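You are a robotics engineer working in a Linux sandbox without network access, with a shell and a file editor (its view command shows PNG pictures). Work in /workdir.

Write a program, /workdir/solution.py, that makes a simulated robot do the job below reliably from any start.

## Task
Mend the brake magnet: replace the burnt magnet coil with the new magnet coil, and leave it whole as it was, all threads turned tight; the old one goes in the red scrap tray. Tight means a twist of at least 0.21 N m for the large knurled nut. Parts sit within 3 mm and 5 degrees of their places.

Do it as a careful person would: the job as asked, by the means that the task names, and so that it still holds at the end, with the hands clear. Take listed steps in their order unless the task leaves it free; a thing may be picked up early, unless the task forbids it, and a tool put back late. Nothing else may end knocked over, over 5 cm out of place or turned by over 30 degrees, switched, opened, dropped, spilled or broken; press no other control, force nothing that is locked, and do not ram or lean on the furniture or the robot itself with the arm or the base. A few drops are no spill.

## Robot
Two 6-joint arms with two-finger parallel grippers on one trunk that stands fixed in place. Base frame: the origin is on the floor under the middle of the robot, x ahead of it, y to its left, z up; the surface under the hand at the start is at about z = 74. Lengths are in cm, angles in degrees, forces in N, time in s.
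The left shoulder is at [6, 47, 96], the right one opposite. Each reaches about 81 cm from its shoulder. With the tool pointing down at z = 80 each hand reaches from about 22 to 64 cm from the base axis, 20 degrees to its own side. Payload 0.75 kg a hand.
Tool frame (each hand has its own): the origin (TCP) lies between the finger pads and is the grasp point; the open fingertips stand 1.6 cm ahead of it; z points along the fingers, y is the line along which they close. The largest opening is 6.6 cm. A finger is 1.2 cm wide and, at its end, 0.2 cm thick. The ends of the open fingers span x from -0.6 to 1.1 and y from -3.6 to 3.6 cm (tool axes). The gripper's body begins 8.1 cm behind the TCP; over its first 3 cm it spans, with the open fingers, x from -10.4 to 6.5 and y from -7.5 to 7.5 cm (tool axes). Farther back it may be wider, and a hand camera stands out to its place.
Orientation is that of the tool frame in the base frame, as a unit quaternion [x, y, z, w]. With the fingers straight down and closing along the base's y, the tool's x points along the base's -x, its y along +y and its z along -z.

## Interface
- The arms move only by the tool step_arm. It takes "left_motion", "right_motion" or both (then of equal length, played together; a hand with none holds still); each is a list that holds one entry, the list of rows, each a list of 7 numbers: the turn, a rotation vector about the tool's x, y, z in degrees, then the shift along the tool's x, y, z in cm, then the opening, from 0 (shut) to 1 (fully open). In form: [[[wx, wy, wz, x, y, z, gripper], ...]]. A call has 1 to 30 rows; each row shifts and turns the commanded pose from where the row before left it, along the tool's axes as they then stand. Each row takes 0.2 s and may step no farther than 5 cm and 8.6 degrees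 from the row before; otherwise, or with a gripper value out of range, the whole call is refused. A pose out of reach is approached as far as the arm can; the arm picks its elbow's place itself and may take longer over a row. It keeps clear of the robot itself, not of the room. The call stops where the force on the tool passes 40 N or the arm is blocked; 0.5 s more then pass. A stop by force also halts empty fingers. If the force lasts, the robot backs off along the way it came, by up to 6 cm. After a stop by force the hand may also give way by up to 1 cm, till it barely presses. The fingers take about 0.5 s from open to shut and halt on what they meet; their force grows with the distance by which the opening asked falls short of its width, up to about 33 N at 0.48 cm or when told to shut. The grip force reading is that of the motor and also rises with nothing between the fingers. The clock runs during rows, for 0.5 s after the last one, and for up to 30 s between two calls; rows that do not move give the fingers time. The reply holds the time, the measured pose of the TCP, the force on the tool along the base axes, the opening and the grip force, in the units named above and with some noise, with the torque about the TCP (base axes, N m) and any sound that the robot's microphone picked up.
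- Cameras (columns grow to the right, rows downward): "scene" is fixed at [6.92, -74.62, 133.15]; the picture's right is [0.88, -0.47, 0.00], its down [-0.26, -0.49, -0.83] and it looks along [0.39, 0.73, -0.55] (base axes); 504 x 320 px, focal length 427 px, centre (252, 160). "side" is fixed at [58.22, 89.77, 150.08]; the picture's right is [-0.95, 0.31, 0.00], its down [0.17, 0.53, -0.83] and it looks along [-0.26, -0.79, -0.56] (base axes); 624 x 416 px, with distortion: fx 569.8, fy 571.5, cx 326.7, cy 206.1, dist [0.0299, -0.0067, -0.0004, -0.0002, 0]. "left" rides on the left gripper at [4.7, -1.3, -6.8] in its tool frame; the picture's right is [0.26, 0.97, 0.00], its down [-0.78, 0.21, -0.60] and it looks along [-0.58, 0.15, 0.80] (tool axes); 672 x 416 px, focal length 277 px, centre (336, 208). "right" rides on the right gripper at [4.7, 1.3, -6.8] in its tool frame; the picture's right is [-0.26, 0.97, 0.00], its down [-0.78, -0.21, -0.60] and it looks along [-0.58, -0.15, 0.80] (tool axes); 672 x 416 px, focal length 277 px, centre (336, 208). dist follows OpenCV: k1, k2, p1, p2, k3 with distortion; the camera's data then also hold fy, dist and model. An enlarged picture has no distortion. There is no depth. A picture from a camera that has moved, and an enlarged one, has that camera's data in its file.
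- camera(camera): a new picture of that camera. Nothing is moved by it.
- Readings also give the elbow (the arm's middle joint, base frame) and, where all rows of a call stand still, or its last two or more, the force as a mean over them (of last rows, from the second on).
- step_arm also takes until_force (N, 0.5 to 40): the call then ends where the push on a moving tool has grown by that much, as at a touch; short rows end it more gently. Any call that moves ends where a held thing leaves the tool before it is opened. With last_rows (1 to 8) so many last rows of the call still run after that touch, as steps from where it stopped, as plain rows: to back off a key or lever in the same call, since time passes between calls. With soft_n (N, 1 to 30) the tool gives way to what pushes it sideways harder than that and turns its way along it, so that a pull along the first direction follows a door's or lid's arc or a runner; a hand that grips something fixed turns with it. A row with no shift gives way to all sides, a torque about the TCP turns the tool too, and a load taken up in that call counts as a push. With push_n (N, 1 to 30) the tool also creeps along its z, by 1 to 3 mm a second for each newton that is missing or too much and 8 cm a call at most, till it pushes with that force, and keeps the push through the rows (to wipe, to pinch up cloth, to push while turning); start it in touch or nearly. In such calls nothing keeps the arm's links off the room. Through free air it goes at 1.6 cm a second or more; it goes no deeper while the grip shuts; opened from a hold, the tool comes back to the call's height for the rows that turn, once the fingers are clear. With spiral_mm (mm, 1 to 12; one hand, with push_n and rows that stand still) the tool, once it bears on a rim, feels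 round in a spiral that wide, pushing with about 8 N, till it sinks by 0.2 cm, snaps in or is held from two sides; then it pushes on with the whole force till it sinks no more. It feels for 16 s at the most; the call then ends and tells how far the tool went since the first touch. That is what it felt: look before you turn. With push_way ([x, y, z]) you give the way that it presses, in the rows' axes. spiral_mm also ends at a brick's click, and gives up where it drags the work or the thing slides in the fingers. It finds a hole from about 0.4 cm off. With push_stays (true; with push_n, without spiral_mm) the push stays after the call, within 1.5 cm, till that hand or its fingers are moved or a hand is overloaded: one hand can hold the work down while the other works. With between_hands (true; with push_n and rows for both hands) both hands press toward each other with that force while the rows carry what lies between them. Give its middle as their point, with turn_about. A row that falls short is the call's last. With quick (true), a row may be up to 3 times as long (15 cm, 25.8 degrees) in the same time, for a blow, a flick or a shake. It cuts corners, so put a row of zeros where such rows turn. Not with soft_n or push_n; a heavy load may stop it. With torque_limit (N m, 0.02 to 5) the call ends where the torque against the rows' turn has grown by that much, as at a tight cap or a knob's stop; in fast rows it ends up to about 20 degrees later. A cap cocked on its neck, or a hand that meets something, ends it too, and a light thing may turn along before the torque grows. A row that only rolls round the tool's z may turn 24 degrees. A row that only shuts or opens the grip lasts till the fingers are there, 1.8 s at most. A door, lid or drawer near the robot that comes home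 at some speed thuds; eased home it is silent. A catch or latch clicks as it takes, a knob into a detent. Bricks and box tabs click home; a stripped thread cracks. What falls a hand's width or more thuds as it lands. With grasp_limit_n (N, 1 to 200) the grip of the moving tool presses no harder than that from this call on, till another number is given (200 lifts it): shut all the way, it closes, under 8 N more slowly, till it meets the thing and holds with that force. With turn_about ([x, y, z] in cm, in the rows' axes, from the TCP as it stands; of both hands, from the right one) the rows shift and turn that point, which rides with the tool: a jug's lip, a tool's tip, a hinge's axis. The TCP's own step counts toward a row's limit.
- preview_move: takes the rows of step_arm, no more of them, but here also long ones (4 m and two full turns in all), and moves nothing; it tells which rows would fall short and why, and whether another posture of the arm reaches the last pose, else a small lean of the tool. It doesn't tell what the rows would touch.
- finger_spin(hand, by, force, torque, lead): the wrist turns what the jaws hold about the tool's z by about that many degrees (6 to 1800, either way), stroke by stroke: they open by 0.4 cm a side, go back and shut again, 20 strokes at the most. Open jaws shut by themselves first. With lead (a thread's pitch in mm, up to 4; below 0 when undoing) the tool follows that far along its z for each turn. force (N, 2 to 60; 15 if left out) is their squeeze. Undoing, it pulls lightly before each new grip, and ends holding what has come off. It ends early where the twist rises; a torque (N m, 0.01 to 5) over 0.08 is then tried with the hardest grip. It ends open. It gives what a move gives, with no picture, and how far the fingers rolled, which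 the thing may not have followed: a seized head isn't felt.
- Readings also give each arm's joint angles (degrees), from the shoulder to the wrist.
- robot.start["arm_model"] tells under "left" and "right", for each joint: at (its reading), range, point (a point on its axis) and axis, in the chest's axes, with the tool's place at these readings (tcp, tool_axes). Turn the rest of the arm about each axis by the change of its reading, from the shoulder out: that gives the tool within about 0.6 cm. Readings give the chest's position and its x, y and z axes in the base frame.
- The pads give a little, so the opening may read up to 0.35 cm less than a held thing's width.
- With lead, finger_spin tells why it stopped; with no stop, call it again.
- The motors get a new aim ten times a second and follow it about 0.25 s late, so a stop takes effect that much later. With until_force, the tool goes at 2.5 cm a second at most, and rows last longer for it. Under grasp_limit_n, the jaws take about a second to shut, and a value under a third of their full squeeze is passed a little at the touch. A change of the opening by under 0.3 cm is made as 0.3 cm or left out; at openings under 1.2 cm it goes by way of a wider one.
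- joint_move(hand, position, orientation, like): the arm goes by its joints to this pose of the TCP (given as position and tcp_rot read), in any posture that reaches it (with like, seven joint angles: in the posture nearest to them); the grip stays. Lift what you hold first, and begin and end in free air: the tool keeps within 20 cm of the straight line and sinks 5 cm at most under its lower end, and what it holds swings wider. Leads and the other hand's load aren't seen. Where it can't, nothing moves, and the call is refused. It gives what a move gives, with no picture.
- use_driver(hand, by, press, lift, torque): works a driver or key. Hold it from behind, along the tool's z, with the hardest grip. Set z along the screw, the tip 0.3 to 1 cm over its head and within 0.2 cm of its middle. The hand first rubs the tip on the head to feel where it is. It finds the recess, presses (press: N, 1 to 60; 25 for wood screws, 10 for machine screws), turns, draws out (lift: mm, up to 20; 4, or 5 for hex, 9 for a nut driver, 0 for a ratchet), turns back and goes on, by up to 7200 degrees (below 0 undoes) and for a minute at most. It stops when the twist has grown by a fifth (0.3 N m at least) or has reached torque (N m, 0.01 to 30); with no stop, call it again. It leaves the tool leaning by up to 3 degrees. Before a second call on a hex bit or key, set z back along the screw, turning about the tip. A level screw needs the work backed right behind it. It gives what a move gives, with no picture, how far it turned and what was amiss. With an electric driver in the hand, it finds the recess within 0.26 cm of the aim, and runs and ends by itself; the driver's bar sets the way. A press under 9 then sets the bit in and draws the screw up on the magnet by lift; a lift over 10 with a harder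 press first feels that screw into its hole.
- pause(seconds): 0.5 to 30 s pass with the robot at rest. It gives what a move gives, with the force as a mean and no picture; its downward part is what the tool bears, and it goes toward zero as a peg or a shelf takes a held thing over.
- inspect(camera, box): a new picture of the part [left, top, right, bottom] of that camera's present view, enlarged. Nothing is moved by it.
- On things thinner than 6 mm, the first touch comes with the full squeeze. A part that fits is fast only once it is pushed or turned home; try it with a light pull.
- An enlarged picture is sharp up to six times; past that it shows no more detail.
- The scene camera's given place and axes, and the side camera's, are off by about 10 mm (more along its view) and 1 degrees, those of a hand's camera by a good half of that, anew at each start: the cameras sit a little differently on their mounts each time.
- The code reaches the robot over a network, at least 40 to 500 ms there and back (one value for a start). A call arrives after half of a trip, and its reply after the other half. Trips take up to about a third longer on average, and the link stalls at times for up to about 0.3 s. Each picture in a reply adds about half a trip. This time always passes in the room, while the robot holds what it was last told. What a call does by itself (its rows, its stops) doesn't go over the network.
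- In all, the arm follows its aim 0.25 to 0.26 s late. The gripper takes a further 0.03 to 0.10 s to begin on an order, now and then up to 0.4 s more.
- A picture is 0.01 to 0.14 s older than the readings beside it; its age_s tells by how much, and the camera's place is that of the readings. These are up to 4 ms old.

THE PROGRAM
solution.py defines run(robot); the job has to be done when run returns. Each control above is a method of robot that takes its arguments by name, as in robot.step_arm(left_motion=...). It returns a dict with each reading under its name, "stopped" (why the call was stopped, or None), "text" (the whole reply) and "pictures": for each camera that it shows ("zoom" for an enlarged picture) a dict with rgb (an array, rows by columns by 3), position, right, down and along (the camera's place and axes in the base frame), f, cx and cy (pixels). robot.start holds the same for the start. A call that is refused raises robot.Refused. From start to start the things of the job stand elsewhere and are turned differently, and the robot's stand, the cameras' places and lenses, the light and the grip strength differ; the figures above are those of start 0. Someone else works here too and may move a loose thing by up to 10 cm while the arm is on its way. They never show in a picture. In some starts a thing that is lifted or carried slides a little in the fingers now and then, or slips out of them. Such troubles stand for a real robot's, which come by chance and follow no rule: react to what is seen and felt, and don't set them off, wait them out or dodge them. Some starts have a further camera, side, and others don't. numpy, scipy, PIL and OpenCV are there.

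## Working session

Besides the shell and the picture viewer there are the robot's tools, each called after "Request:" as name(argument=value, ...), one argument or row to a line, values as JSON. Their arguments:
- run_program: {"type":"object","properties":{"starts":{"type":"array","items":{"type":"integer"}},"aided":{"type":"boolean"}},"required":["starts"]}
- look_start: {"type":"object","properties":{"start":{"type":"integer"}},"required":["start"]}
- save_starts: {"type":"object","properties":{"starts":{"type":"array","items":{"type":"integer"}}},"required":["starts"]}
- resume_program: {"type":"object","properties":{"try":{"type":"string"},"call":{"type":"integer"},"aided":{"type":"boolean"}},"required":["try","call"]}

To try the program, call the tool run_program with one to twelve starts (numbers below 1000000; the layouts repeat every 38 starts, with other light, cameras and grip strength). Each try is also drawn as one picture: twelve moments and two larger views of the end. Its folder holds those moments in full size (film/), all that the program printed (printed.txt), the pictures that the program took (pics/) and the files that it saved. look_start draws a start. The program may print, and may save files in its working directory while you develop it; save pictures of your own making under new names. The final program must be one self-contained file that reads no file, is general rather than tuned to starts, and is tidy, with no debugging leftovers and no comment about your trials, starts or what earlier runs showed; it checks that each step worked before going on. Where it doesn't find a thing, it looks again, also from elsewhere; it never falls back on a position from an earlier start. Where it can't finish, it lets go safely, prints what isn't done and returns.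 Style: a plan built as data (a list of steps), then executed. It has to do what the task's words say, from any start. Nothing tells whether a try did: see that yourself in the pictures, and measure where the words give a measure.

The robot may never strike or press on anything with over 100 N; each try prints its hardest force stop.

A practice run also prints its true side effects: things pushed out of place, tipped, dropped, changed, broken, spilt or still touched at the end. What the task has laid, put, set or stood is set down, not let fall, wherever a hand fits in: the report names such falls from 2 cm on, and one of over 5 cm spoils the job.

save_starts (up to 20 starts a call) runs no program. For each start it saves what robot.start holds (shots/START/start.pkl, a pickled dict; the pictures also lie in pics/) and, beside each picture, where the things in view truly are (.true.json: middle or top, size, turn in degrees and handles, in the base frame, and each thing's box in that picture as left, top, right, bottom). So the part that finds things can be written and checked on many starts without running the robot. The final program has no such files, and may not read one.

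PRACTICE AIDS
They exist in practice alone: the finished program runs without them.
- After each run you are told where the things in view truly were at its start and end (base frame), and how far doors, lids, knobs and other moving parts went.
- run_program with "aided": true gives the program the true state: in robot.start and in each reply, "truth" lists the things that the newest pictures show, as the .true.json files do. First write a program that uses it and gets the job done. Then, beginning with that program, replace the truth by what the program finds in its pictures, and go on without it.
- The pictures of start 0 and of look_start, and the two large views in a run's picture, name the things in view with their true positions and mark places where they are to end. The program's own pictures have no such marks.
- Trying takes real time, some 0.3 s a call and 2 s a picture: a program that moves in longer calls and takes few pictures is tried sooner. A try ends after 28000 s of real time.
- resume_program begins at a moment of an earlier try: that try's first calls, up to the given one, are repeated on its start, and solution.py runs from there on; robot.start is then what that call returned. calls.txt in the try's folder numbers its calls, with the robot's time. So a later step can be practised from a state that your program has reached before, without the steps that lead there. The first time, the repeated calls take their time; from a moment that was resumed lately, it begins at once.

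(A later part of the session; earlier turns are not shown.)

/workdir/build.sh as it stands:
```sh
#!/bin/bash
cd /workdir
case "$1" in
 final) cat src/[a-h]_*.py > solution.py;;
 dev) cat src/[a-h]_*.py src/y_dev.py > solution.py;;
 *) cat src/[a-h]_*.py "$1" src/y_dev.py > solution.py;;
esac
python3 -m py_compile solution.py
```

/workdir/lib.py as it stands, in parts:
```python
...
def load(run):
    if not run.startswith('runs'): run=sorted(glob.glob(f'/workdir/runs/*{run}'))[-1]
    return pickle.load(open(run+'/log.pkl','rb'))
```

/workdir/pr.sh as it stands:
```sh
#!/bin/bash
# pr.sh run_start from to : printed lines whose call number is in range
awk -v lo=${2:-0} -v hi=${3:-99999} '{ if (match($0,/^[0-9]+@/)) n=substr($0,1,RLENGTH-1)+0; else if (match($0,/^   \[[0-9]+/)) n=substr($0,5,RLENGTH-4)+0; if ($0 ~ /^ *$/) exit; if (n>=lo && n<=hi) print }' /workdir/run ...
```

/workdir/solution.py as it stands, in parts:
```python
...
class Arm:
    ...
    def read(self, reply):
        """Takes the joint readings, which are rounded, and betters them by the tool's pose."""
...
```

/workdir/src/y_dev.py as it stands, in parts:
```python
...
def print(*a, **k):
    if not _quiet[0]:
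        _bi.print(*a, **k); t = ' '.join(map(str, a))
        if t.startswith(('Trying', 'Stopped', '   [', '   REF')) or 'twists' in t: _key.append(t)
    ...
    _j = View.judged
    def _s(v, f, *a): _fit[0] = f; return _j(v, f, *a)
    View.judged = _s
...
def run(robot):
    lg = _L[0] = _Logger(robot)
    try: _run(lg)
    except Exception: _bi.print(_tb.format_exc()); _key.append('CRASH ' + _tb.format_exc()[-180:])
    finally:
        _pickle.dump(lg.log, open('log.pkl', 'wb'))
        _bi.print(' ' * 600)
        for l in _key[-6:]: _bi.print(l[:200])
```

Request:
run_program(
  starts=[35,11,18,37],
  aided=true,
)

```text
start 35: the program ran to its end; ended at 21 s after 13 calls; force stops 0; side effects: none; picture: runs/026_start35/film.png
truly, at the start (base frame, cm): brake magnet frame middle [47.1, -4.1, 78.7], turned -128.0 degrees; new magnet coil middle [53.6, -32.0, 76.5], turned -70.0 degrees; yoke plate middle [48.3, -5.1, 81.8], turned -128.0 degrees; large knurled nut middle [47.1, -4.1, 83.4], turned -128.0 degrees; burnt magnet coil middle [47.1, -4.1, 78.7], turned -128.0 degrees; scrap top [49.5, 17.0, 74.4], turned -90.0 degrees; red scrap tray middle [49.5, 17.0, 75.5], turned -90.0 degrees; leaflet middle [70.3, -20.3, 87.3], turned -94.0 degrees
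truly, at the end (base frame, cm): brake magnet frame middle [47.1, -4.1, 78.7], turned -128.0 degrees; new magnet coil middle [53.6, -32.0, 76.5], turned -70.0 degrees; yoke plate middle [48.3, -5.1, 81.8], turned -128.0 degrees; large knurled nut middle [47.1, -4.1, 83.4], turned -128.0 degrees; burnt magnet coil middle [47.1, -4.1, 78.7], turned -128.0 degrees; scrap top [49.5, 17.0, 74.4], turned -90.0 degrees; red scrap tray middle [49.5, 17.0, 75.5], turned -90.0 degrees; leaflet middle [70.3, -20.3, 87.3], turned -94.0 degrees
Traceback (most recent call last):
  File "solution.py", line 1569, in run
    try: _run(lg)
         ~~~~^^^^
  File "solution.py", line 1482, in run
    action(job, *arguments)
    ~~~~~~^^^^^^^^^^^^^^^^^
  File "solution.py", line 1061, in survey
    if self.spot_in(views, FRAME, amid_bare_top(FRAME)):
       ~~~~~~~~~~~~^^^^^^^^^^^^^^^^^^^^^^^^^^^^^^^^^^^^
  File "solution.py", line 1019, in spot_in
    return any(self.spot(view, thing, point) for view, point in self.leads(views, thing, weight))
  File "solution.py", line 1019, in <genexpr>
    return any(self.spot(view, thing, point) for view, point in self.leads(views, thing, weight))
               ~~~~~~~~~^^^^^^^^^^^^^^^^^^^^
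  File "solution.py", line 1531, in g
    try: r = f(*a, **k)
             ~^^^^^^^^^
  File "solution.py", line 996, in spot
    fit = view.search(self.stack(thing), point, anyhow, self.in_front(thing))
  File "solution.py", line 1551, in _s2
    def _s2(v, *a): _fit[0] = f = _se(v, *a); return f
                                  ~~~^^^^^^^
  File "solution.py", line 851, in search
    fits.append(self.fit_placed(stack, near, spread, height > 0, others, fresh=True))
                ~~~~~~~~~~~~~~~^^^^^^^^^^^^^^^^^^^^^^^^^^^^^^^^^^^^^^^^^^^^^^^^^^^^^
  File "solution.py", line 818, in fit_placed
    return self.judged(fit, stack[0][0], strict=fresh)
           ~~~~~~~~~~~^^^^^^^^^^^^^^^^^^^^^^^^^^^^^^^^
TypeError: _s() got an unexpected keyword argument 'strict'

                                                                                                                                                                                                                                                                                                                                                                                                                                                                                                                                                                                                                        
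CRASH it_placed
    return self.judged(fit, stack[0][0], strict=fresh)
           ~~~~~~~~~~~^^^^^^^^^^^^^^^^^^^^^^^^^^^^^^^^
TypeError: _s() got an unexpected keyword argument 'strict'

start 11: the program ran to its end; ended at 21 s after 13 calls; force stops 0; side effects: none; picture: runs/026_start11/film.png
truly, at the start (base frame, cm): brake magnet frame middle [46.3, 4.2, 78.7], turned -39.0 degrees; new magnet coil middle [52.3, -13.1, 76.5], turned -135.0 degrees; yoke plate middle [47.3, 5.4, 81.8], turned -39.0 degrees; large knurled nut middle [46.3, 4.2, 83.4], turned -39.0 degrees; burnt magnet coil middle [46.3, 4.2, 78.7], turned -39.0 degrees; scrap top [49.5, 27.0, 74.4], turned -90.0 degrees; red scrap tray middle [49.5, 27.0, 75.5], turned -90.0 degrees
truly, at the end (base frame, cm): brake magnet frame middle [46.3, 4.2, 78.7], turned -39.0 degrees; new magnet coil middle [52.3, -13.1, 76.5], turned -135.0 degrees; yoke plate middle [47.3, 5.4, 81.8], turned -39.0 degrees; large knurled nut middle [46.3, 4.2, 83.4], turned -39.0 degrees; burnt magnet coil middle [46.3, 4.2, 78.7], turned -39.0 degrees; scrap top [49.5, 27.0, 74.4], turned -90.0 degrees; red scrap tray middle [49.5, 27.0, 75.5], turned -90.0 degrees
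Traceback (most recent call last):
  File "solution.py", line 1569, in run
    try: _run(lg)
         ~~~~^^^^
  File "solution.py", line 1482, in run
    action(job, *arguments)
    ~~~~~~^^^^^^^^^^^^^^^^^
  File "solution.py", line 1061, in survey
    if self.spot_in(views, FRAME, amid_bare_top(FRAME)):
       ~~~~~~~~~~~~^^^^^^^^^^^^^^^^^^^^^^^^^^^^^^^^^^^^
  File "solution.py", line 1019, in spot_in
    return any(self.spot(view, thing, point) for view, point in self.leads(views, thing, weight))
  File "solution.py", line 1019, in <genexpr>
    return any(self.spot(view, thing, point) for view, point in self.leads(views, thing, weight))
               ~~~~~~~~~^^^^^^^^^^^^^^^^^^^^
  File "solution.py", line 1531, in g
    try: r = f(*a, **k)
             ~^^^^^^^^^
  File "solution.py", line 996, in spot
    fit = view.search(self.stack(thing), point, anyhow, self.in_front(thing))
  File "solution.py", line 1551, in _s2
    def _s2(v, *a): _fit[0] = f = _se(v, *a); return f
                                  ~~~^^^^^^^
  File "solution.py", line 851, in search
    fits.append(self.fit_placed(stack, near, spread, height > 0, others, fresh=True))
                ~~~~~~~~~~~~~~~^^^^^^^^^^^^^^^^^^^^^^^^^^^^^^^^^^^^^^^^^^^^^^^^^^^^^
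  File "solution.py", line 818, in fit_placed
    return self.judged(fit, stack[0][0], strict=fresh)
           ~~~~~~~~~~~^^^^^^^^^^^^^^^^^^^^^^^^^^^^^^^^
TypeError: _s() got an unexpected keyword argument 'strict'

                                                                                                                                                                                                                                                                                                                                                                                                                                                                                                                                                                                                                        
CRASH it_placed
    return self.judged(fit, stack[0][0], strict=fresh)
           ~~~~~~~~~~~^^^^^^^^^^^^^^^^^^^^^^^^^^^^^^^^
TypeError: _s() got an unexpected keyword argument 'strict'

start 18: the program ran to its end; ended at 22 s after 13 calls; force stops 0; side effects: none; picture: runs/026_start18/film.png
truly, at the start (base frame, cm): brake magnet frame middle [42.3, -10.2, 78.7], turned -91.0 degrees; new magnet coil middle [39.8, 6.4, 76.5], turned 71.0 degrees; yoke plate middle [43.8, -10.2, 81.8], turned -91.0 degrees; large knurled nut middle [42.3, -10.2, 83.4], turned -91.0 degrees; burnt magnet coil middle [42.3, -10.2, 78.7], turned -91.0 degrees; scrap top [39.5, 22.0, 74.4], turned -90.0 degrees; red scrap tray middle [39.5, 22.0, 75.5], turned -90.0 degrees; leaflet middle [60.4, -6.1, 87.3], turned -91.0 degrees
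truly, at the end (base frame, cm): brake magnet frame middle [42.3, -10.2, 78.7], turned -91.0 degrees; new magnet coil middle [39.8, 6.4, 76.5], turned 71.0 degrees; yoke plate middle [43.8, -10.2, 81.8], turned -91.0 degrees; large knurled nut middle [42.3, -10.2, 83.4], turned -91.0 degrees; burnt magnet coil middle [42.3, -10.2, 78.7], turned -91.0 degrees; scrap top [39.5, 22.0, 74.4], turned -90.0 degrees; red scrap tray middle [39.5, 22.0, 75.5], turned -90.0 degrees; leaflet middle [60.4, -6.1, 87.3], turned -91.0 degrees
Traceback (most recent call last):
  File "solution.py", line 1569, in run
    try: _run(lg)
         ~~~~^^^^
  File "solution.py", line 1482, in run
    action(job, *arguments)
    ~~~~~~^^^^^^^^^^^^^^^^^
  File "solution.py", line 1061, in survey
    if self.spot_in(views, FRAME, amid_bare_top(FRAME)):
       ~~~~~~~~~~~~^^^^^^^^^^^^^^^^^^^^^^^^^^^^^^^^^^^^
  File "solution.py", line 1019, in spot_in
    return any(self.spot(view, thing, point) for view, point in self.leads(views, thing, weight))
  File "solution.py", line 1019, in <genexpr>
    return any(self.spot(view, thing, point) for view, point in self.leads(views, thing, weight))
               ~~~~~~~~~^^^^^^^^^^^^^^^^^^^^
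  File "solution.py", line 1531, in g
    try: r = f(*a, **k)
             ~^^^^^^^^^
  File "solution.py", line 996, in spot
    fit = view.search(self.stack(thing), point, anyhow, self.in_front(thing))
  File "solution.py", line 1551, in _s2
    def _s2(v, *a): _fit[0] = f = _se(v, *a); return f
                                  ~~~^^^^^^^
  File "solution.py", line 851, in search
    fits.append(self.fit_placed(stack, near, spread, height > 0, others, fresh=True))
                ~~~~~~~~~~~~~~~^^^^^^^^^^^^^^^^^^^^^^^^^^^^^^^^^^^^^^^^^^^^^^^^^^^^^
  File "solution.py", line 818, in fit_placed
    return self.judged(fit, stack[0][0], strict=fresh)
           ~~~~~~~~~~~^^^^^^^^^^^^^^^^^^^^^^^^^^^^^^^^
TypeError: _s() got an unexpected keyword argument 'strict'

                                                                                                                                                                                                                                                                                                                                                                                                                                                                                                                                                                                                                        
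CRASH it_placed
    return self.judged(fit, stack[0][0], strict=fresh)
           ~~~~~~~~~~~^^^^^^^^^^^^^^^^^^^^^^^^^^^^^^^^
TypeError: _s() got an unexpected keyword argument 'strict'

start 37: the program ran to its end; ended at 23 s after 13 calls; force stops 0; side effects: none; picture: runs/026_start37/film.png
truly, at the start (base frame, cm): brake magnet frame middle [46.4, -4.2, 78.7], turned -133.0 degrees; new magnet coil middle [42.1, -18.9, 76.5], turned 102.0 degrees; yoke plate middle [47.5, -5.3, 81.8], turned -133.0 degrees; large knurled nut middle [46.4, -4.2, 83.4], turned -133.0 degrees; burnt magnet coil middle [46.4, -4.2, 78.7], turned -133.0 degrees; scrap top [49.5, 17.0, 74.4], turned -90.0 degrees; red scrap tray middle [49.5, 17.0, 75.5], turned -90.0 degrees
truly, at the end (base frame, cm): brake magnet frame middle [46.4, -4.2, 78.7], turned -133.0 degrees; new magnet coil middle [42.1, -18.9, 76.5], turned 102.0 degrees; yoke plate middle [47.5, -5.3, 81.8], turned -133.0 degrees; large knurled nut middle [46.4, -4.2, 83.4], turned -133.0 degrees; burnt magnet coil middle [46.4, -4.2, 78.7], turned -133.0 degrees; scrap top [49.5, 17.0, 74.4], turned -90.0 degrees; red scrap tray middle [49.5, 17.0, 75.5], turned -90.0 degrees; leaflet middle [69.2, -23.6, 87.3], turned -91.0 degrees
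Traceback (most recent call last):
  File "solution.py", line 1569, in run
    try: _run(lg)
         ~~~~^^^^
  File "solution.py", line 1482, in run
    action(job, *arguments)
    ~~~~~~^^^^^^^^^^^^^^^^^
  File "solution.py", line 1061, in survey
    if self.spot_in(views, FRAME, amid_bare_top(FRAME)):
       ~~~~~~~~~~~~^^^^^^^^^^^^^^^^^^^^^^^^^^^^^^^^^^^^
  File "solution.py", line 1019, in spot_in
    return any(self.spot(view, thing, point) for view, point in self.leads(views, thing, weight))
  File "solution.py", line 1019, in <genexpr>
    return any(self.spot(view, thing, point) for view, point in self.leads(views, thing, weight))
               ~~~~~~~~~^^^^^^^^^^^^^^^^^^^^
  File "solution.py", line 1531, in g
    try: r = f(*a, **k)
             ~^^^^^^^^^
  File "solution.py", line 996, in spot
    fit = view.search(self.stack(thing), point, anyhow, self.in_front(thing))
  File "solution.py", line 1551, in _s2
    def _s2(v, *a): _fit[0] = f = _se(v, *a); return f
                                  ~~~^^^^^^^
  File "solution.py", line 851, in search
    fits.append(self.fit_placed(stack, near, spread, height > 0, others, fresh=True))
                ~~~~~~~~~~~~~~~^^^^^^^^^^^^^^^^^^^^^^^^^^^^^^^^^^^^^^^^^^^^^^^^^^^^^
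  File "solution.py", line 818, in fit_placed
    return self.judged(fit, stack[0][0], strict=fresh)
           ~~~~~~~~~~~^^^^^^^^^^^^^^^^^^^^^^^^^^^^^^^^
TypeError: _s() got an unexpected keyword argument 'strict'

                                                                                                                                                                                                                                                                                                                                                                                                                                                                                                                                                                                                                        
CRASH it_placed
    return self.judged(fit, stack[0][0], strict=fresh)
           ~~~~~~~~~~~^^^^^^^^^^^^^^^^^^^^^^^^^^^^^^^^
TypeError: _s() got an unexpected keyword argument 'strict'
```

```bash
cd /workdir && sed -i 's/def _s(v, f, \*a): _fit\[0\] = f; return _j(v, f, \*a)/def _s(v, f, *a, **k): _fit[0] = f; return _j(v, f, *a, **k)/' src/y_dev.py && sed -i "s/except Exception: _bi.print(_tb.format_exc()); _key/except Exception: open('crash.txt', 'w').write(_tb.format_exc()); _key/" src/y_dev.py && cat > smoke.py <<'E'
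# smoke.py run upto : runs the built solution.py (with dev wrapper) against a log, ignoring the commands
import sys,pickle,glob,os
run,upto=sys.argv[1],int(sys.argv[2])
log=pickle.load(open(sorted(glob.glob(f'/workdir/runs/*{run}'))[-1]+'/log.pkl','rb'))[:upto+1]
class End(BaseException): pass
class R:
    class Refused(Exception): pass
    start=log[0][2];i=0
    def __getattr__(s,name):
        def call(**k):
            s.i+=1
            if s.i>=len(log) or log[s.i][0]!=name: print('end/diverged at',s.i);raise End()
            return log[s.i][2]
        return call
ns={'__name__':'sol'};exec(compile(open('/workdir/solution.py').read(),'solution.py','exec'),ns)
os.makedirs('/tmp/smoke',exist_ok=True);os.chdir('/tmp/smoke')
try: ns['run'](R())
except End: pass
E
./build.sh dev && time python3 smoke.py 024_start11 110 | grep -v '^ *$' | tail -12 | cut -c1-200
```

```text
20@55 confirm magnet frame l True m0.61/0.61/502 [ 45.22   2.81  74.  ] y52.1 t0 T[46.3, 4.2, 78.7] -39.0 0
43@121 comes_off False z 85.61
50@134 comes_off True z 86.85
55@143 check_hold [-0.04  0.01  2.38] lean -4.3 rel [ 27.38  30.52   3.19] tilt 3.9 yaw -52.0 T[37.8, 44.3, 78.0] 145.0 2
58@147 lower True to 0.00 rel [ 27.45  30.84   0.15] tilt 0.7 yaw -52.3
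61@150 confirm knurled nut l True m0.53/0.53/106 [ 37.63  43.42  75.3 ] y-0.2 t0 T[37.5, 44.5, 75.0] 145.0 0
Done: take off the nut
61@150 next_leg ===== yoke plate > bench left pinch 0 lean -14 turn 0 efforts 6.4 1.3 tilt 0 [ 49.5  45. ]
63@156 confirm magnet frame l True m0.68/0.68/512 [ 45.36   2.72  74.  ] y51.7 t0 T[46.3, 4.2, 78.7] -39.0 0
65@158 confirm magnet frame l True m0.67/0.67/304 [ 45.3    2.71  74.  ] y51.8 t0 T[46.3, 4.2, 78.7] -39.0 0
70@170 settle 0.5 miss [ 5.78 42.33 -6.97]
end/diverged at 71
real	0m47.403s
user	1m4.157s
sys	0m1.209s
```

Request:
run_program(
  starts=[35,11,18,37],
  aided=true,
)

```text
start 35: the program ran to its end; ended at 583 s after 305 calls; force stops 1, the hardest at 51 N; side effects: none; picture: runs/027_start35/film.png
truly, at the start (base frame, cm): brake magnet frame middle [47.1, -4.1, 78.7], turned -128.0 degrees; new magnet coil middle [53.6, -32.0, 76.5], turned -70.0 degrees; yoke plate middle [48.3, -5.1, 81.8], turned -128.0 degrees; large knurled nut middle [47.1, -4.1, 83.4], turned -128.0 degrees; burnt magnet coil middle [47.1, -4.1, 78.7], turned -128.0 degrees; scrap top [49.5, 17.0, 74.4], turned -90.0 degrees; red scrap tray middle [49.5, 17.0, 75.5], turned -90.0 degrees; leaflet middle [70.3, -20.3, 87.3], turned -94.0 degrees
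truly, at the end (base frame, cm): brake magnet frame middle [48.2, -4.0, 78.7], turned -120.0 degrees; new magnet coil middle [48.3, -4.0, 78.7], turned -60.0 degrees; yoke plate middle [49.6, -4.8, 81.8], turned -120.0 degrees; large knurled nut middle [48.2, -4.0, 83.4], turned 107.0 degrees; burnt magnet coil middle [49.7, 16.7, 76.9], turned -24.0 degrees; scrap top [49.5, 17.0, 74.4], turned -90.0 degrees; red scrap tray middle [49.5, 17.0, 75.5], turned -90.0 degrees
.7 tilt 0 
249@451 confirm magnet frame r True m0.68/0.68/713 [48.05 -3.44 74.  ] y-31.6 t0 T[48.2, -4.0, 78.7] -120.0 0
251@453 confirm magnet frame r True m0.52/0.52/634 [48.21 -3.3  74.  ] y-31.1 t0 T[48.2, -4.0, 78.7] -120.0 0
251@453 settle 0.25 miss [-0.09 -0.27  0.12]
256@464 comes_off False z 85.06
262@476 comes_off True z 86.31
265@484 check_hold [ 0.06  0.    1.97] lean 0.7 rel [ 5.7  -1.59 11.82] tilt 7.5 yaw 74.8 T[52.2, -8.3, 86.8] -39.0 7
265@484 confirm magnet frame r True m0.73/0.73/478 [48.49 -3.25 74.  ] y-31.0 t0 T[48.2, -4.0, 78.7] -120.0 0
268@493 check_hold [ 0.18  0.01  1.88] lean -2.1 rel [ 0.06 -0.03 10.5 ] tilt 8.0 yaw -129.3 T[48.3, -4.1, 85.3] 118.0 7
268@493 confirm magnet frame r True m0.66/0.66/310 [48.42 -3.37 74.  ] y-30.6 t0 T[48.2, -4.0, 78.7] -120.0 0
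274@500 settle 0.05 miss [-0.08 -0.07 -0.08]
279@508 comes_off False z 85.14
284@522 settle 0.15 miss [-0.16 -0.03 -0.21]
287@534 settle 0.15 miss [-0.08 -0.13 -0.31]
   [297 step_arm t=569.8] stopped in row 16 (right hand): the torque grew by the amount asked; the commanded pose is []
301@574 screw_on True twists [-0.02 -0.04 -0.01 -0.    0.31 -0.33 -0.37]
304@578 confirm magnet frame r True m0.69/0.69/561 [48.28 -3.52 74.  ] y-30.8 t0 T[48.2, -4.0, 78.7] -120.0 0
304@578 check_seat m0.84/0.84/92 [-0.01  0.01  0.29] [-1.1  -0.61  0.  ] T[48.2, -4.0, 83.4] 107.0 0
Done: screw the nut on tight
Done: take the hands clear
                                                                                                                                                                                                                                                                                                                                                                                                                                                                                                                                                                                                                        
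   [212 step_arm t=400.5] stopped in row 13 (right hand): the force on the tool passed its limit at 51 N (the readin []
   [216 step_arm t=406.2] stopped in row 8 (right hand): the held thing left the tool; the commanded pose is now the []
Trying again: the nut does not get tight
   [297 step_arm t=569.8] stopped in row 16 (right hand): the torque grew by the amount asked; the commanded pose is []
301@574 screw_on True twists [-0.02 -0.04 -0.01 -0.    0.31 -0.33 -0.37]

start 11: the program ran to its end; ended at 707 s after 369 calls; force stops 0; side effects: none; picture: runs/027_start11/film.png
truly, at the start (base frame, cm): brake magnet frame middle [46.3, 4.2, 78.7], turned -39.0 degrees; new magnet coil middle [52.3, -13.1, 76.5], turned -135.0 degrees; yoke plate middle [47.3, 5.4, 81.8], turned -39.0 degrees; large knurled nut middle [46.3, 4.2, 83.4], turned -39.0 degrees; burnt magnet coil middle [46.3, 4.2, 78.7], turned -39.0 degrees; scrap top [49.5, 27.0, 74.4], turned -90.0 degrees; red scrap tray middle [49.5, 27.0, 75.5], turned -90.0 degrees
truly, at the end (base frame, cm): brake magnet frame middle [46.3, 4.2, 78.7], turned -39.0 degrees; new magnet coil middle [46.3, 4.2, 78.7], turned -143.0 degrees; yoke plate middle [47.3, 5.4, 81.8], turned -39.0 degrees; large knurled nut middle [46.3, 4.2, 83.4], turned -131.0 degrees; burnt magnet coil middle [50.0, 26.8, 76.9], turned 8.0 degrees; scrap top [49.5, 27.0, 74.4], turned -90.0 degrees; red scrap tray middle [49.5, 27.0, 75.5], turned -90.0 degrees
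78.7] -39.0 0
309@581 check_seat m0.73/0.73/106 [-0.04 -0.04 -0.07] [ 0.34  0.75  0.11] T[47.4, 5.4, 81.8] -38.0 0
Done: refit the yoke plate
309@581 next_leg ===== knurled nut > magnet frame left pinch 0 lean -0 turn 0 efforts 0.1 9.9 tilt 0 
311@587 confirm knurled nut l True m0.81/0.81/94 [ 38.78  43.39  75.3 ] y0.3 t0 T[38.7, 45.1, 75.0] 146.0 0
313@589 confirm knurled nut l True m0.60/0.60/104 [ 38.63  43.51  75.3 ] y0.3 t0 T[38.7, 45.1, 75.0] 146.0 0
321@602 check_hold [-0.04  0.02  2.06] lean 1.5 rel [-6.02  1.51 11.64] tilt 3.4 yaw -104.9 T[41.5, 0.3, 86.8] 91.0 2
321@602 confirm magnet frame l True m0.61/0.61/541 [ 44.61   1.98  74.  ] y51.0 t0 T[46.3, 4.2, 78.7] -39.0 0
325@613 check_hold [-0.01 -0.02  1.97] lean 1.3 rel [  0.02   0.1   10.3 ] tilt 2.4 yaw 53.8 T[46.1, 4.2, 85.3] -109.0 1
325@613 confirm magnet frame l True m0.66/0.66/304 [ 44.77   1.96  74.  ] y50.2 t0 T[46.3, 4.2, 78.7] -39.0 0
326@615 settle 0.05 miss [-0.    0.01  0.11]
330@622 comes_off False z 85.24
   [353 step_arm t=686.6] stopped in row 6 (left hand): the torque grew by the amount asked; the commanded pose is n []
365@700 screw_on True twists [ 0.05 -0.1  -0.12 -0.22 -0.25 -0.33 -0.48]
368@703 confirm magnet frame l True m0.45/0.45/504 [ 44.58   2.07  74.  ] y49.1 t0 T[46.3, 4.2, 78.7] -39.0 0
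368@703 check_seat m0.78/0.78/92 [-0.   -0.02 -0.04] [-1.04  0.63 -0.  ] T[46.3, 4.2, 83.4] -131.0 0
Done: screw the nut on tight
Done: take the hands clear
                                                                                                                                                                                                                                                                                                                                                                                                                                                                                                                                                                                                                        
Trying again: the yoke plate does not go onto the stud
   [247 step_arm t=473.9] stopped in row 12 (left hand): the held thing left the tool; the commanded pose is now the []
Trying again: stopped in row 12 (left hand): the held thing left the tool
   [353 step_arm t=686.6] stopped in row 6 (left hand): the torque grew by the amount asked; the commanded pose is n []
365@700 screw_on True twists [ 0.05 -0.1  -0.12 -0.22 -0.25 -0.33 -0.48]

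start 18: the program ran to its end; ended at 475 s after 222 calls; force stops 0; side effects: none; picture: runs/027_start18/film.png
truly, at the start (base frame, cm): brake magnet frame middle [42.3, -10.2, 78.7], turned -91.0 degrees; new magnet coil middle [39.8, 6.4, 76.5], turned 71.0 degrees; yoke plate middle [43.8, -10.2, 81.8], turned -91.0 degrees; large knurled nut middle [42.3, -10.2, 83.4], turned -91.0 degrees; burnt magnet coil middle [42.3, -10.2, 78.7], turned -91.0 degrees; scrap top [39.5, 22.0, 74.4], turned -90.0 degrees; red scrap tray middle [39.5, 22.0, 75.5], turned -90.0 degrees; leaflet middle [60.4, -6.1, 87.3], turned -91.0 degrees
truly, at the end (base frame, cm): brake magnet frame middle [42.3, -10.2, 78.7], turned -91.0 degrees; new magnet coil middle [42.3, -10.3, 78.7], turned 37.0 degrees; yoke plate middle [43.7, -10.3, 81.8], turned -91.0 degrees; large knurled nut middle [42.3, -10.2, 83.4], turned -162.0 degrees; burnt magnet coil middle [39.4, 21.8, 76.9], turned -71.0 degrees; scrap top [39.5, 22.0, 74.4], turned -90.0 degrees; red scrap tray middle [39.5, 22.0, 75.5], turned -90.0 degrees
-0.01  8.07] tilt 0.1 yaw 0.3
169@358 lower True to 7.38 rel [ 0.   -0.02  7.38] tilt 0.1 yaw 0.1
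172@362 confirm magnet frame r True m0.70/0.70/501 [41.31 -9.84 74.  ] y-0.1 t0 T[42.3, -10.2, 78.7] -91.0 0
172@362 check_seat m0.70/0.70/183 [-0.01 -0.01  0.02] [-0.9   0.62 -0.02] T[43.7, -10.3, 81.8] -91.0 0
Done: refit the yoke plate
172@362 next_leg ===== knurled nut > magnet frame right pinch 0 lean -0 turn 0 efforts 0.2 0.0 tilt 0 
174@367 confirm knurled nut r True m0.80/0.80/106 [ 39.11 -26.72  75.3 ] y44.9 t0 T[39.7, -27.1, 75.0] 64.0 0
176@369 confirm knurled nut r True m0.66/0.66/106 [ 39.11 -26.69  75.3 ] y44.9 t0 T[39.7, -27.1, 75.0] 64.0 0
183@380 check_hold [-0.07 -0.    2.13] lean 0.4 rel [ 4.2  -4.16 11.4 ] tilt 0.5 yaw 45.4 T[46.4, -14.5, 86.4] 64.0 0
183@380 confirm magnet frame r True m0.75/0.75/521 [41.3  -9.75 74.  ] y-0.6 t0 T[42.3, -10.2, 78.7] -91.0 0
187@386 check_hold [-0.06 -0.    2.12] lean 0.1 rel [ 0.04 -0.06 10.25] tilt 0.5 yaw -158.3 T[42.2, -10.4, 85.2] -140.0 1
187@386 confirm magnet frame r True m0.76/0.76/408 [41.32 -9.76 74.  ] y-0.4 t0 T[42.3, -10.2, 78.7] -91.0 0
188@389 settle 0.05 miss [ 0.02 -0.04 -0.12]
192@395 comes_off False z 85.35
   [212 step_arm t=458.9] stopped in row 5 (right hand): the torque grew by the amount asked; the commanded pose is  []
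218@466 screw_on True twists [-0.01  0.02  0.03  0.55 -0.07 -0.3  -0.56]
221@469 confirm magnet frame r True m0.60/0.60/569 [41.29 -9.71 74.  ] y-0.5 t0 T[42.3, -10.2, 78.7] -91.0 0
221@469 check_seat m0.81/0.81/106 [ 0.05  0.01  0.13] [-0.63  1.2  -0.  ] T[42.3, -10.2, 83.4] -162.0 0
Done: screw the nut on tight
Done: take the hands clear
                                                                                                                                                                                                                                                                                                                                                                                                                                                                                                                                                                                                                        
Trying again: the yoke plate is not where it was
   [212 step_arm t=458.9] stopped in row 5 (right hand): the torque grew by the amount asked; the commanded pose is  []
218@466 screw_on True twists [-0.01  0.02  0.03  0.55 -0.07 -0.3  -0.56]

start 37: the program ran to its end; ended at 785 s after 371 calls; force stops 0; side effects: none; picture: runs/027_start37/film.png
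truly, at the start (base frame, cm): brake magnet frame middle [46.4, -4.2, 78.7], turned -133.0 degrees; new magnet coil middle [42.1, -18.9, 76.5], turned 102.0 degrees; yoke plate middle [47.5, -5.3, 81.8], turned -133.0 degrees; large knurled nut middle [46.4, -4.2, 83.4], turned -133.0 degrees; burnt magnet coil middle [46.4, -4.2, 78.7], turned -133.0 degrees; scrap top [49.5, 17.0, 74.4], turned -90.0 degrees; red scrap tray middle [49.5, 17.0, 75.5], turned -90.0 degrees
truly, at the end (base frame, cm): brake magnet frame middle [46.4, -4.2, 78.7], turned -132.0 degrees; new magnet coil middle [46.4, -4.1, 78.7], turned 9.0 degrees; yoke plate middle [47.6, -5.2, 81.8], turned -133.0 degrees; large knurled nut middle [46.4, -4.2, 83.4], turned 74.0 degrees; burnt magnet coil middle [49.8, 16.8, 76.9], turned -23.0 degrees; scrap top [49.5, 17.0, 74.4], turned -90.0 degrees; red scrap tray middle [49.5, 17.0, 75.5], turned -90.0 degrees
4 confirm magnet frame r True m0.62/0.62/676 [46.27 -4.63 74.  ] y-42.7 t0 T[46.4, -4.2, 78.7] -132.0 0
281@576 confirm magnet frame r True m0.51/0.51/540 [46.36 -4.51 74.  ] y-43.0 t0 T[46.4, -4.2, 78.7] -132.0 0
303@636 comes_off False z 85.57
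310@650 comes_off False z 85.83
315@662 comes_off True z 86.34
318@670 check_hold [-0.21 -0.02  1.98] lean 1.2 rel [-5.9   0.19 11.77] tilt 3.3 yaw 89.8 T[42.3, 0.0, 86.6] -69.0 2
318@670 confirm magnet frame r True m0.64/0.64/620 [46.27 -4.44 74.  ] y-43.1 t0 T[46.4, -4.2, 78.7] -132.0 0
322@678 check_hold [-0.19 -0.02  1.99] lean 0.5 rel [  0.04   0.01  10.31] tilt 0.9 yaw -114.5 T[46.3, -4.2, 85.2] 87.0 1
322@678 confirm magnet frame r True m0.51/0.51/333 [46.33 -4.35 74.  ] y-43.1 t0 T[46.4, -4.2, 78.7] -132.0 0
328@686 settle 0.05 miss [ 0.07  0.1   0.2 ]
333@694 comes_off False z 85.24
   [355 step_arm t=761.9] stopped in row 6 (right hand): the torque grew by the amount asked; the commanded pose is  []
367@776 screw_on True twists [ 0.08 -0.05 -0.19 -0.23 -0.29 -0.32 -0.45]
370@780 confirm magnet frame r True m0.63/0.63/508 [46.25 -4.47 74.  ] y-43.0 t0 T[46.4, -4.2, 78.7] -132.0 0
370@780 check_seat m0.79/0.79/105 [ 0.02 -0.04  0.15] [ 0.58  0.94 -0.  ] T[46.4, -4.2, 83.4] 74.0 0
Done: screw the nut on tight
Done: take the hands clear
                                                                                                                                                                                                                                                                                                                                                                                                                                                                                                                                                                                                                        
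   [246 step_arm t=526.1] stopped in row 7 (right hand): the torque grew by the amount asked; the commanded pose is  []
   [261 step_arm t=544.9] stopped in row 1 (right hand): the held thing left the tool; the commanded pose is now the []
   [262 step_arm t=546.1] stopped in row 1 (right hand): the held thing left the tool; the commanded pose is now the []
Trying again: the nut does not get tight
   [355 step_arm t=761.9] stopped in row 6 (right hand): the torque grew by the amount asked; the commanded pose is  []
367@776 screw_on True twists [ 0.08 -0.05 -0.19 -0.23 -0.29 -0.32 -0.45]
```

```bash
cd /workdir
./pr.sh 027_start35 60 250 200 | cut -c1-200
```

```text
61@162 confirm magnet frame r True m0.81/0.81/608 [47.11 -3.45 74.  ] y-38.1 t0 T[47.1, -4.1, 78.7] -128.0 0
63@163 confirm magnet frame r True m0.75/0.75/472 [47.09 -3.44 74.  ] y-38.1 t0 T[47.1, -4.1, 78.7] -128.0 0
74@179 check_hold [ 1.44 -0.01  1.76] lean -7.0 rel [  9.7  -25.86   3.86] tilt 1.0 yaw 68.2 T[39.3, -29.7, 78.3] -60.0 1
76@183 lower True to 0.00 rel [  9.65 -25.69   0.09] tilt 0.3 yaw 68.6
79@186 confirm yoke plate r True m0.73/0.73/195 [ 40.09 -28.83  74.52] y30.4 t0 T[39.4, -29.6, 74.5] -60.0 0
Done: take off the yoke plate
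79@186 next_leg ===== burnt coil > bench right pinch 0 lean -28 turn 25 efforts 30.9 4.2 tilt 0 [ 36.    5.5]
81@191 confirm magnet frame r True m0.72/0.72/671 [47.22 -3.43 74.  ] y-38.4 t0 T[47.1, -4.1, 78.7] -128.0 0
83@193 confirm magnet frame r True m0.60/0.60/467 [47.25 -3.45 74.  ] y-38.2 t0 T[47.1, -4.1, 78.7] -128.0 0
88@203 draw_in [ 40.32 -10.26  90.51] q [ 56.76  54.34  39.87 -28.85 111.92  68.64] burden 1155
90@207 check_hold [ 1.96 -0.    3.69] lean -27.8 rel [-14.14   0.28   3.95] tilt 0.5 yaw 98.3 T[36.2, 4.8, 80.4] -55.0 0
92@210 lower True to 0.00 rel [-14.29   0.02   0.01] tilt 0.2 yaw 98.1
95@214 confirm burnt coil r True m0.51/0.51/192 [ 36.07   5.47  76.51] y59.9 t0 T[35.9, 4.7, 76.5] -55.0 0
95@214 next_leg ===== burnt coil > scrap tray left pinch 0 lean -0 turn -120 efforts 0.1 0.1 tilt 0 
98@223 confirm burnt coil l True m0.79/0.79/212 [ 35.94   4.94  76.51] y59.9 t0 T[35.9, 4.7, 76.5] -55.0 0
100@225 confirm burnt coil l True m0.63/0.63/198 [ 35.93   4.98  76.51] y59.9 t0 T[35.9, 4.7, 76.5] -55.0 0
106@235 check_hold [-0.03 -0.01  4.24] lean 1.2 rel [-11.8   17.85  11.08] tilt 1.7 yaw 10.4 T[49.0, 17.7, 87.5] -23.0 1
106@235 confirm scrap tray l True m0.86/0.86/158 [ 49.69  17.22  75.5 ] y-179.0 t0 T[49.5, 17.0, 75.5] -90.0 0
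108@238 check_hold [-0.02 -0.02  4.23] lean 1.1 rel [-10.78  17.57   4.11] tilt 0.2 yaw 9.2 T[49.7, 16.7, 80.6] -24.0 1
110@242 lower True to 0.40 rel [-10.76  17.57   0.45] tilt 0.2 yaw 9.1
113@245 confirm burnt coil l True m0.64/0.64/189 [ 49.69  17.    76.91] y-29.1 t0 T[49.7, 16.7, 76.9] -24.0 0
Done: put the burnt coil in the scrap tray
113@245 next_leg ===== new coil > magnet frame right pinch 0 lean -28 turn -15 efforts 4.8 32.9 tilt 0 
116@252 confirm new coil r True m0.66/0.66/250 [ 54.29 -31.31  76.51] y-0.0 t0 T[53.6, -32.0, 76.5] -70.0 0
118@254 confirm new coil r True m0.56/0.56/245 [ 54.26 -31.32  76.51] y-0.0 t0 T[53.6, -32.0, 76.5] -70.0 0
123@264 check_hold [ 1.91 -0.03  3.87] lean -28.6 rel [ 2.25 -5.27 11.82] tilt 0.7 yaw 25.1 T[45.4, -9.7, 88.5] -68.0 1
123@264 confirm magnet frame r True m0.62/0.62/282 [47.21 -3.36 74.  ] y-37.9 t0 T[47.1, -4.1, 78.7] -128.0 0
126@267 check_hold [ 1.92 -0.02  3.88] lean -28.8 rel [-0.12 -0.02 10.29] tilt 0.5 yaw 25.2 T[46.9, -4.0, 87.1] -68.0 1
126@267 confirm magnet frame r True m0.71/0.71/172 [47.21 -3.34 74.  ] y-38.1 t0 T[47.1, -4.1, 78.7] -128.0 0
132@274 settle 0.05 miss [-0.07 -0.13 -0.23]
133@276 lower True to 9.15 rel [-0.   -0.22  8.61] tilt 0.4 yaw 25.0
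134@277 lower True to 7.41 rel [-0.05  0.05  7.15] tilt 0.2 yaw 24.9
135@279 lower True to 5.67 rel [ 0.13  0.02  5.52] tilt 0.1 yaw 24.6
136@280 lower True to 3.94 rel [ 0.23 -0.02  3.6 ] tilt 0.2 yaw 24.9
137@281 lower True to 2.20 rel [ 0.22  0.11  2.33] tilt 0.4 yaw 24.9
140@284 confirm magnet frame r True m0.61/0.61/402 [47.13 -3.39 74.  ] y-37.9 t0 T[47.1, -4.1, 78.7] -128.0 0
140@284 check_seat m0.63/0.63/189 [ 0.07  0.03  0.09] [ 0.42 -1.56  0.  ] T[47.1, -4.1, 78.7] -68.0 0
Done: fit the new coil
140@284 next_leg ===== yoke plate > magnet frame right pinch 0 lean -7 turn 0 efforts 0.5 16.4 tilt 0 
142@289 confirm yoke plate r True m0.94/0.94/192 [ 39.97 -28.89  74.52] y30.8 t0 T[39.4, -29.6, 74.5] -60.0 0
144@291 confirm yoke plate r True m0.76/0.76/195 [ 39.87 -28.96  74.52] y30.7 t0 T[39.4, -29.6, 74.5] -60.0 0
149@300 check_hold [ 1.41  0.01  1.75] lean -7.3 rel [-0.07 -5.8  11.5 ] tilt 0.1 yaw -0.5 T[44.7, -9.5, 86.0] -129.0 0
149@300 confirm magnet frame r True m0.71/0.71/374 [47.02 -3.46 74.  ] y-39.8 t0 T[47.1, -4.1, 78.7] -128.0 0
152@304 check_hold [ 1.4   0.01  1.76] lean -7.2 rel [ 0.01 -0.08 10.12] tilt 2.5 yaw 0.1 T[48.3, -5.1, 84.6] -130.0 3
152@304 confirm magnet frame r True m0.81/0.81/249 [47.04 -3.46 74.  ] y-37.9 t0 T[47.1, -4.1, 78.7] -128.0 0
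158@312 settle 0.05 miss [-0.03 -0.02  0.27]
159@313 lower True to 9.15 rel [-0.08 -0.09  9.08] tilt 2.0 yaw 0.3
161@315 lower True to 8.27 rel [ 0.05 -0.03  8.02] tilt 1.8 yaw -0.2
166@330 lower False to 7.38 rel [-0.05 -0.05  7.6 ] tilt 1.5 yaw 0.1
169@333 check_hold [ 1.4   0.01  1.76] lean -6.9 rel [-0.21 -6.07 11.43] tilt 0.6 yaw -0.0 T[44.3, -9.8, 85.7] -128.0 0
169@333 confirm magnet frame r True m0.60/0.60/380 [47.02 -3.44 74.  ] y-39.7 t0 T[47.1, -4.1, 78.7] -128.0 0
172@338 check_hold [ 1.4   0.    1.77] lean -6.8 rel [-0.04 -0.07 10.45] tilt 2.6 yaw 0.1 T[48.3, -5.1, 84.9] -130.0 3
172@338 confirm magnet frame r True m0.81/0.81/239 [47.01 -3.46 74.  ] y-37.8 t0 T[47.1, -4.1, 78.7] -128.0 0
177@344 settle 0.05 miss [-0.05 -0.05 -0.13]
178@345 lower True to 9.15 rel [ 0.06  0.1   9.07] tilt 2.2 yaw -0.0
179@346 lower True to 8.27 rel [ 0.06 -0.02  7.93] tilt 1.7 yaw 0.0
180@348 lower True to 7.38 rel [ 0.06  0.07  7.56] tilt 1.5 yaw -0.2
183@351 confirm magnet frame r True m0.68/0.68/477 [47.28 -3.44 74.  ] y-37.8 t0 T[47.1, -4.1, 78.7] -128.0 0
183@351 check_seat m0.73/0.73/188 [-0.02  0.01  0.05] [ 0.08  0.46 -0.06] T[48.4, -5.1, 81.8] -128.0 0
Done: refit the yoke plate
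183@351 next_leg ===== knurled nut > magnet frame right pinch 0 lean -0 turn 0 efforts 0.1 16.8 tilt 0 
185@356 confirm knurled nut r True m0.87/0.87/106 [ 39.21 -17.29  75.3 ] y45.0 t0 T[38.7, -18.1, 75.0] 32.0 0
187@358 confirm knurled nut r True m0.58/0.58/106 [ 39.09 -17.4   75.3 ] y45.0 t0 T[38.7, -18.1, 75.0] 32.0 0
194@370 check_hold [ 0.09  0.01  2.12] lean 1.4 rel [-5.93 -0.21 11.34] tilt 4.8 yaw 89.9 T[42.4, -0.6, 86.3] 39.0 4
194@370 confirm magnet frame r True m0.61/0.61/629 [47.18 -3.48 74.  ] y-38.0 t0 T[47.1, -4.1, 78.7] -128.0 0
198@380 check_hold [ 0.17  0.01  2.08] lean -1.3 rel [-0.04  0.02 10.36] tilt 4.7 yaw -120.3 T[46.9, -4.1, 85.3] -171.0 3
198@380 confirm magnet frame r True m0.73/0.73/338 [47.35 -3.42 74.  ] y-37.7 t0 T[47.1, -4.1, 78.7] -128.0 0
204@387 settle 0.05 miss [-0.09 -0.03  0.02]
211@397 comes_off False z 84.87
   [212 step_arm t=400.5] stopped in row 13 (right hand): the force on the tool passed its limit at 51 N (the readin []
215@404 settle 0.15 miss [-0.01 -0.15  0.21]
   [216 step_arm t=406.2] stopped in row 8 (right hand): the held thing left the tool; the commanded pose is now the []
240@432 !! screw_on the nut does not get tight
Trying again: the nut does not get tight
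244@440 confirm magnet frame r True m0.75/0.75/746 [47.99 -3.47 74.  ] y-31.6 t0 T[48.2, -4.0, 78.7] -120.0 0
247@442 spot knurled nut r True m0.91/0.91/107 [47.99 -3.47 84.49] y-31.6 t0 SEATED 9.19 T[48.2, -4.0, 84.1] -152.0 0
247@442 next_leg ===== knurled nut > magnet frame right pinch 0 lean -0 turn 75 efforts 23.2 21.7 tilt 0 
249@451 confirm magnet frame r True m0.68/0.68/713 [48.05 -3.44 74.  ] y-31.6 t0 T[48.2, -4.0, 78.7] -120.0 0
```

```bash
cd /workdir && ./pr.sh 027_start37 205 282 200 | cut -c1-200
```

```text
207@433 check_hold [-0.08 -0.    2.1 ] lean 1.6 rel [-6.07 -0.17 11.38] tilt 2.6 yaw 90.0 T[41.9, -0.2, 86.4] 26.0 2
207@433 confirm magnet frame r True m0.64/0.64/606 [46.19 -4.4  74.  ] y-43.1 t0 T[46.4, -4.2, 78.7] -132.0 0
213@443 check_hold [-0.01  0.02  2.1 ] lean -1.4 rel [  0.07   0.15  10.57] tilt 3.1 yaw -114.9 T[46.3, -4.1, 85.5] -180.0 1
213@443 confirm magnet frame r True m0.55/0.55/343 [46.23 -4.42 74.  ] y-43.0 t0 T[46.4, -4.2, 78.7] -132.0 0
219@452 settle 0.05 miss [-0.   -0.13 -0.31]
223@458 comes_off False z 85.30
   [246 step_arm t=526.1] stopped in row 7 (right hand): the torque grew by the amount asked; the commanded pose is  []
   [261 step_arm t=544.9] stopped in row 1 (right hand): the held thing left the tool; the commanded pose is now the []
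   [262 step_arm t=546.1] stopped in row 1 (right hand): the held thing left the tool; the commanded pose is now the []
270@556 !! screw_on the nut does not get tight
Trying again: the nut does not get tight
274@561 confirm magnet frame r True m0.70/0.70/607 [46.36 -4.48 74.  ] y-42.8 t0 T[46.4, -4.2, 78.7] -132.0 0
277@563 spot knurled nut r True m0.81/0.81/108 [46.36 -4.48 83.9 ] y-42.8 t0 SEATED 8.60 T[46.4, -4.2, 83.4] 144.0 0
277@563 next_leg ===== knurled nut > magnet frame right pinch 0 lean -0 turn 90 efforts 6.0 5.8 tilt 0 
279@574 confirm magnet frame r True m0.62/0.62/676 [46.27 -4.63 74.  ] y-42.7 t0 T[46.4, -4.2, 78.7] -132.0 0
281@576 confirm magnet frame r True m0.51/0.51/540 [46.36 -4.51 74.  ] y-43.0 t0 T[46.4, -4.2, 78.7] -132.0 0
```

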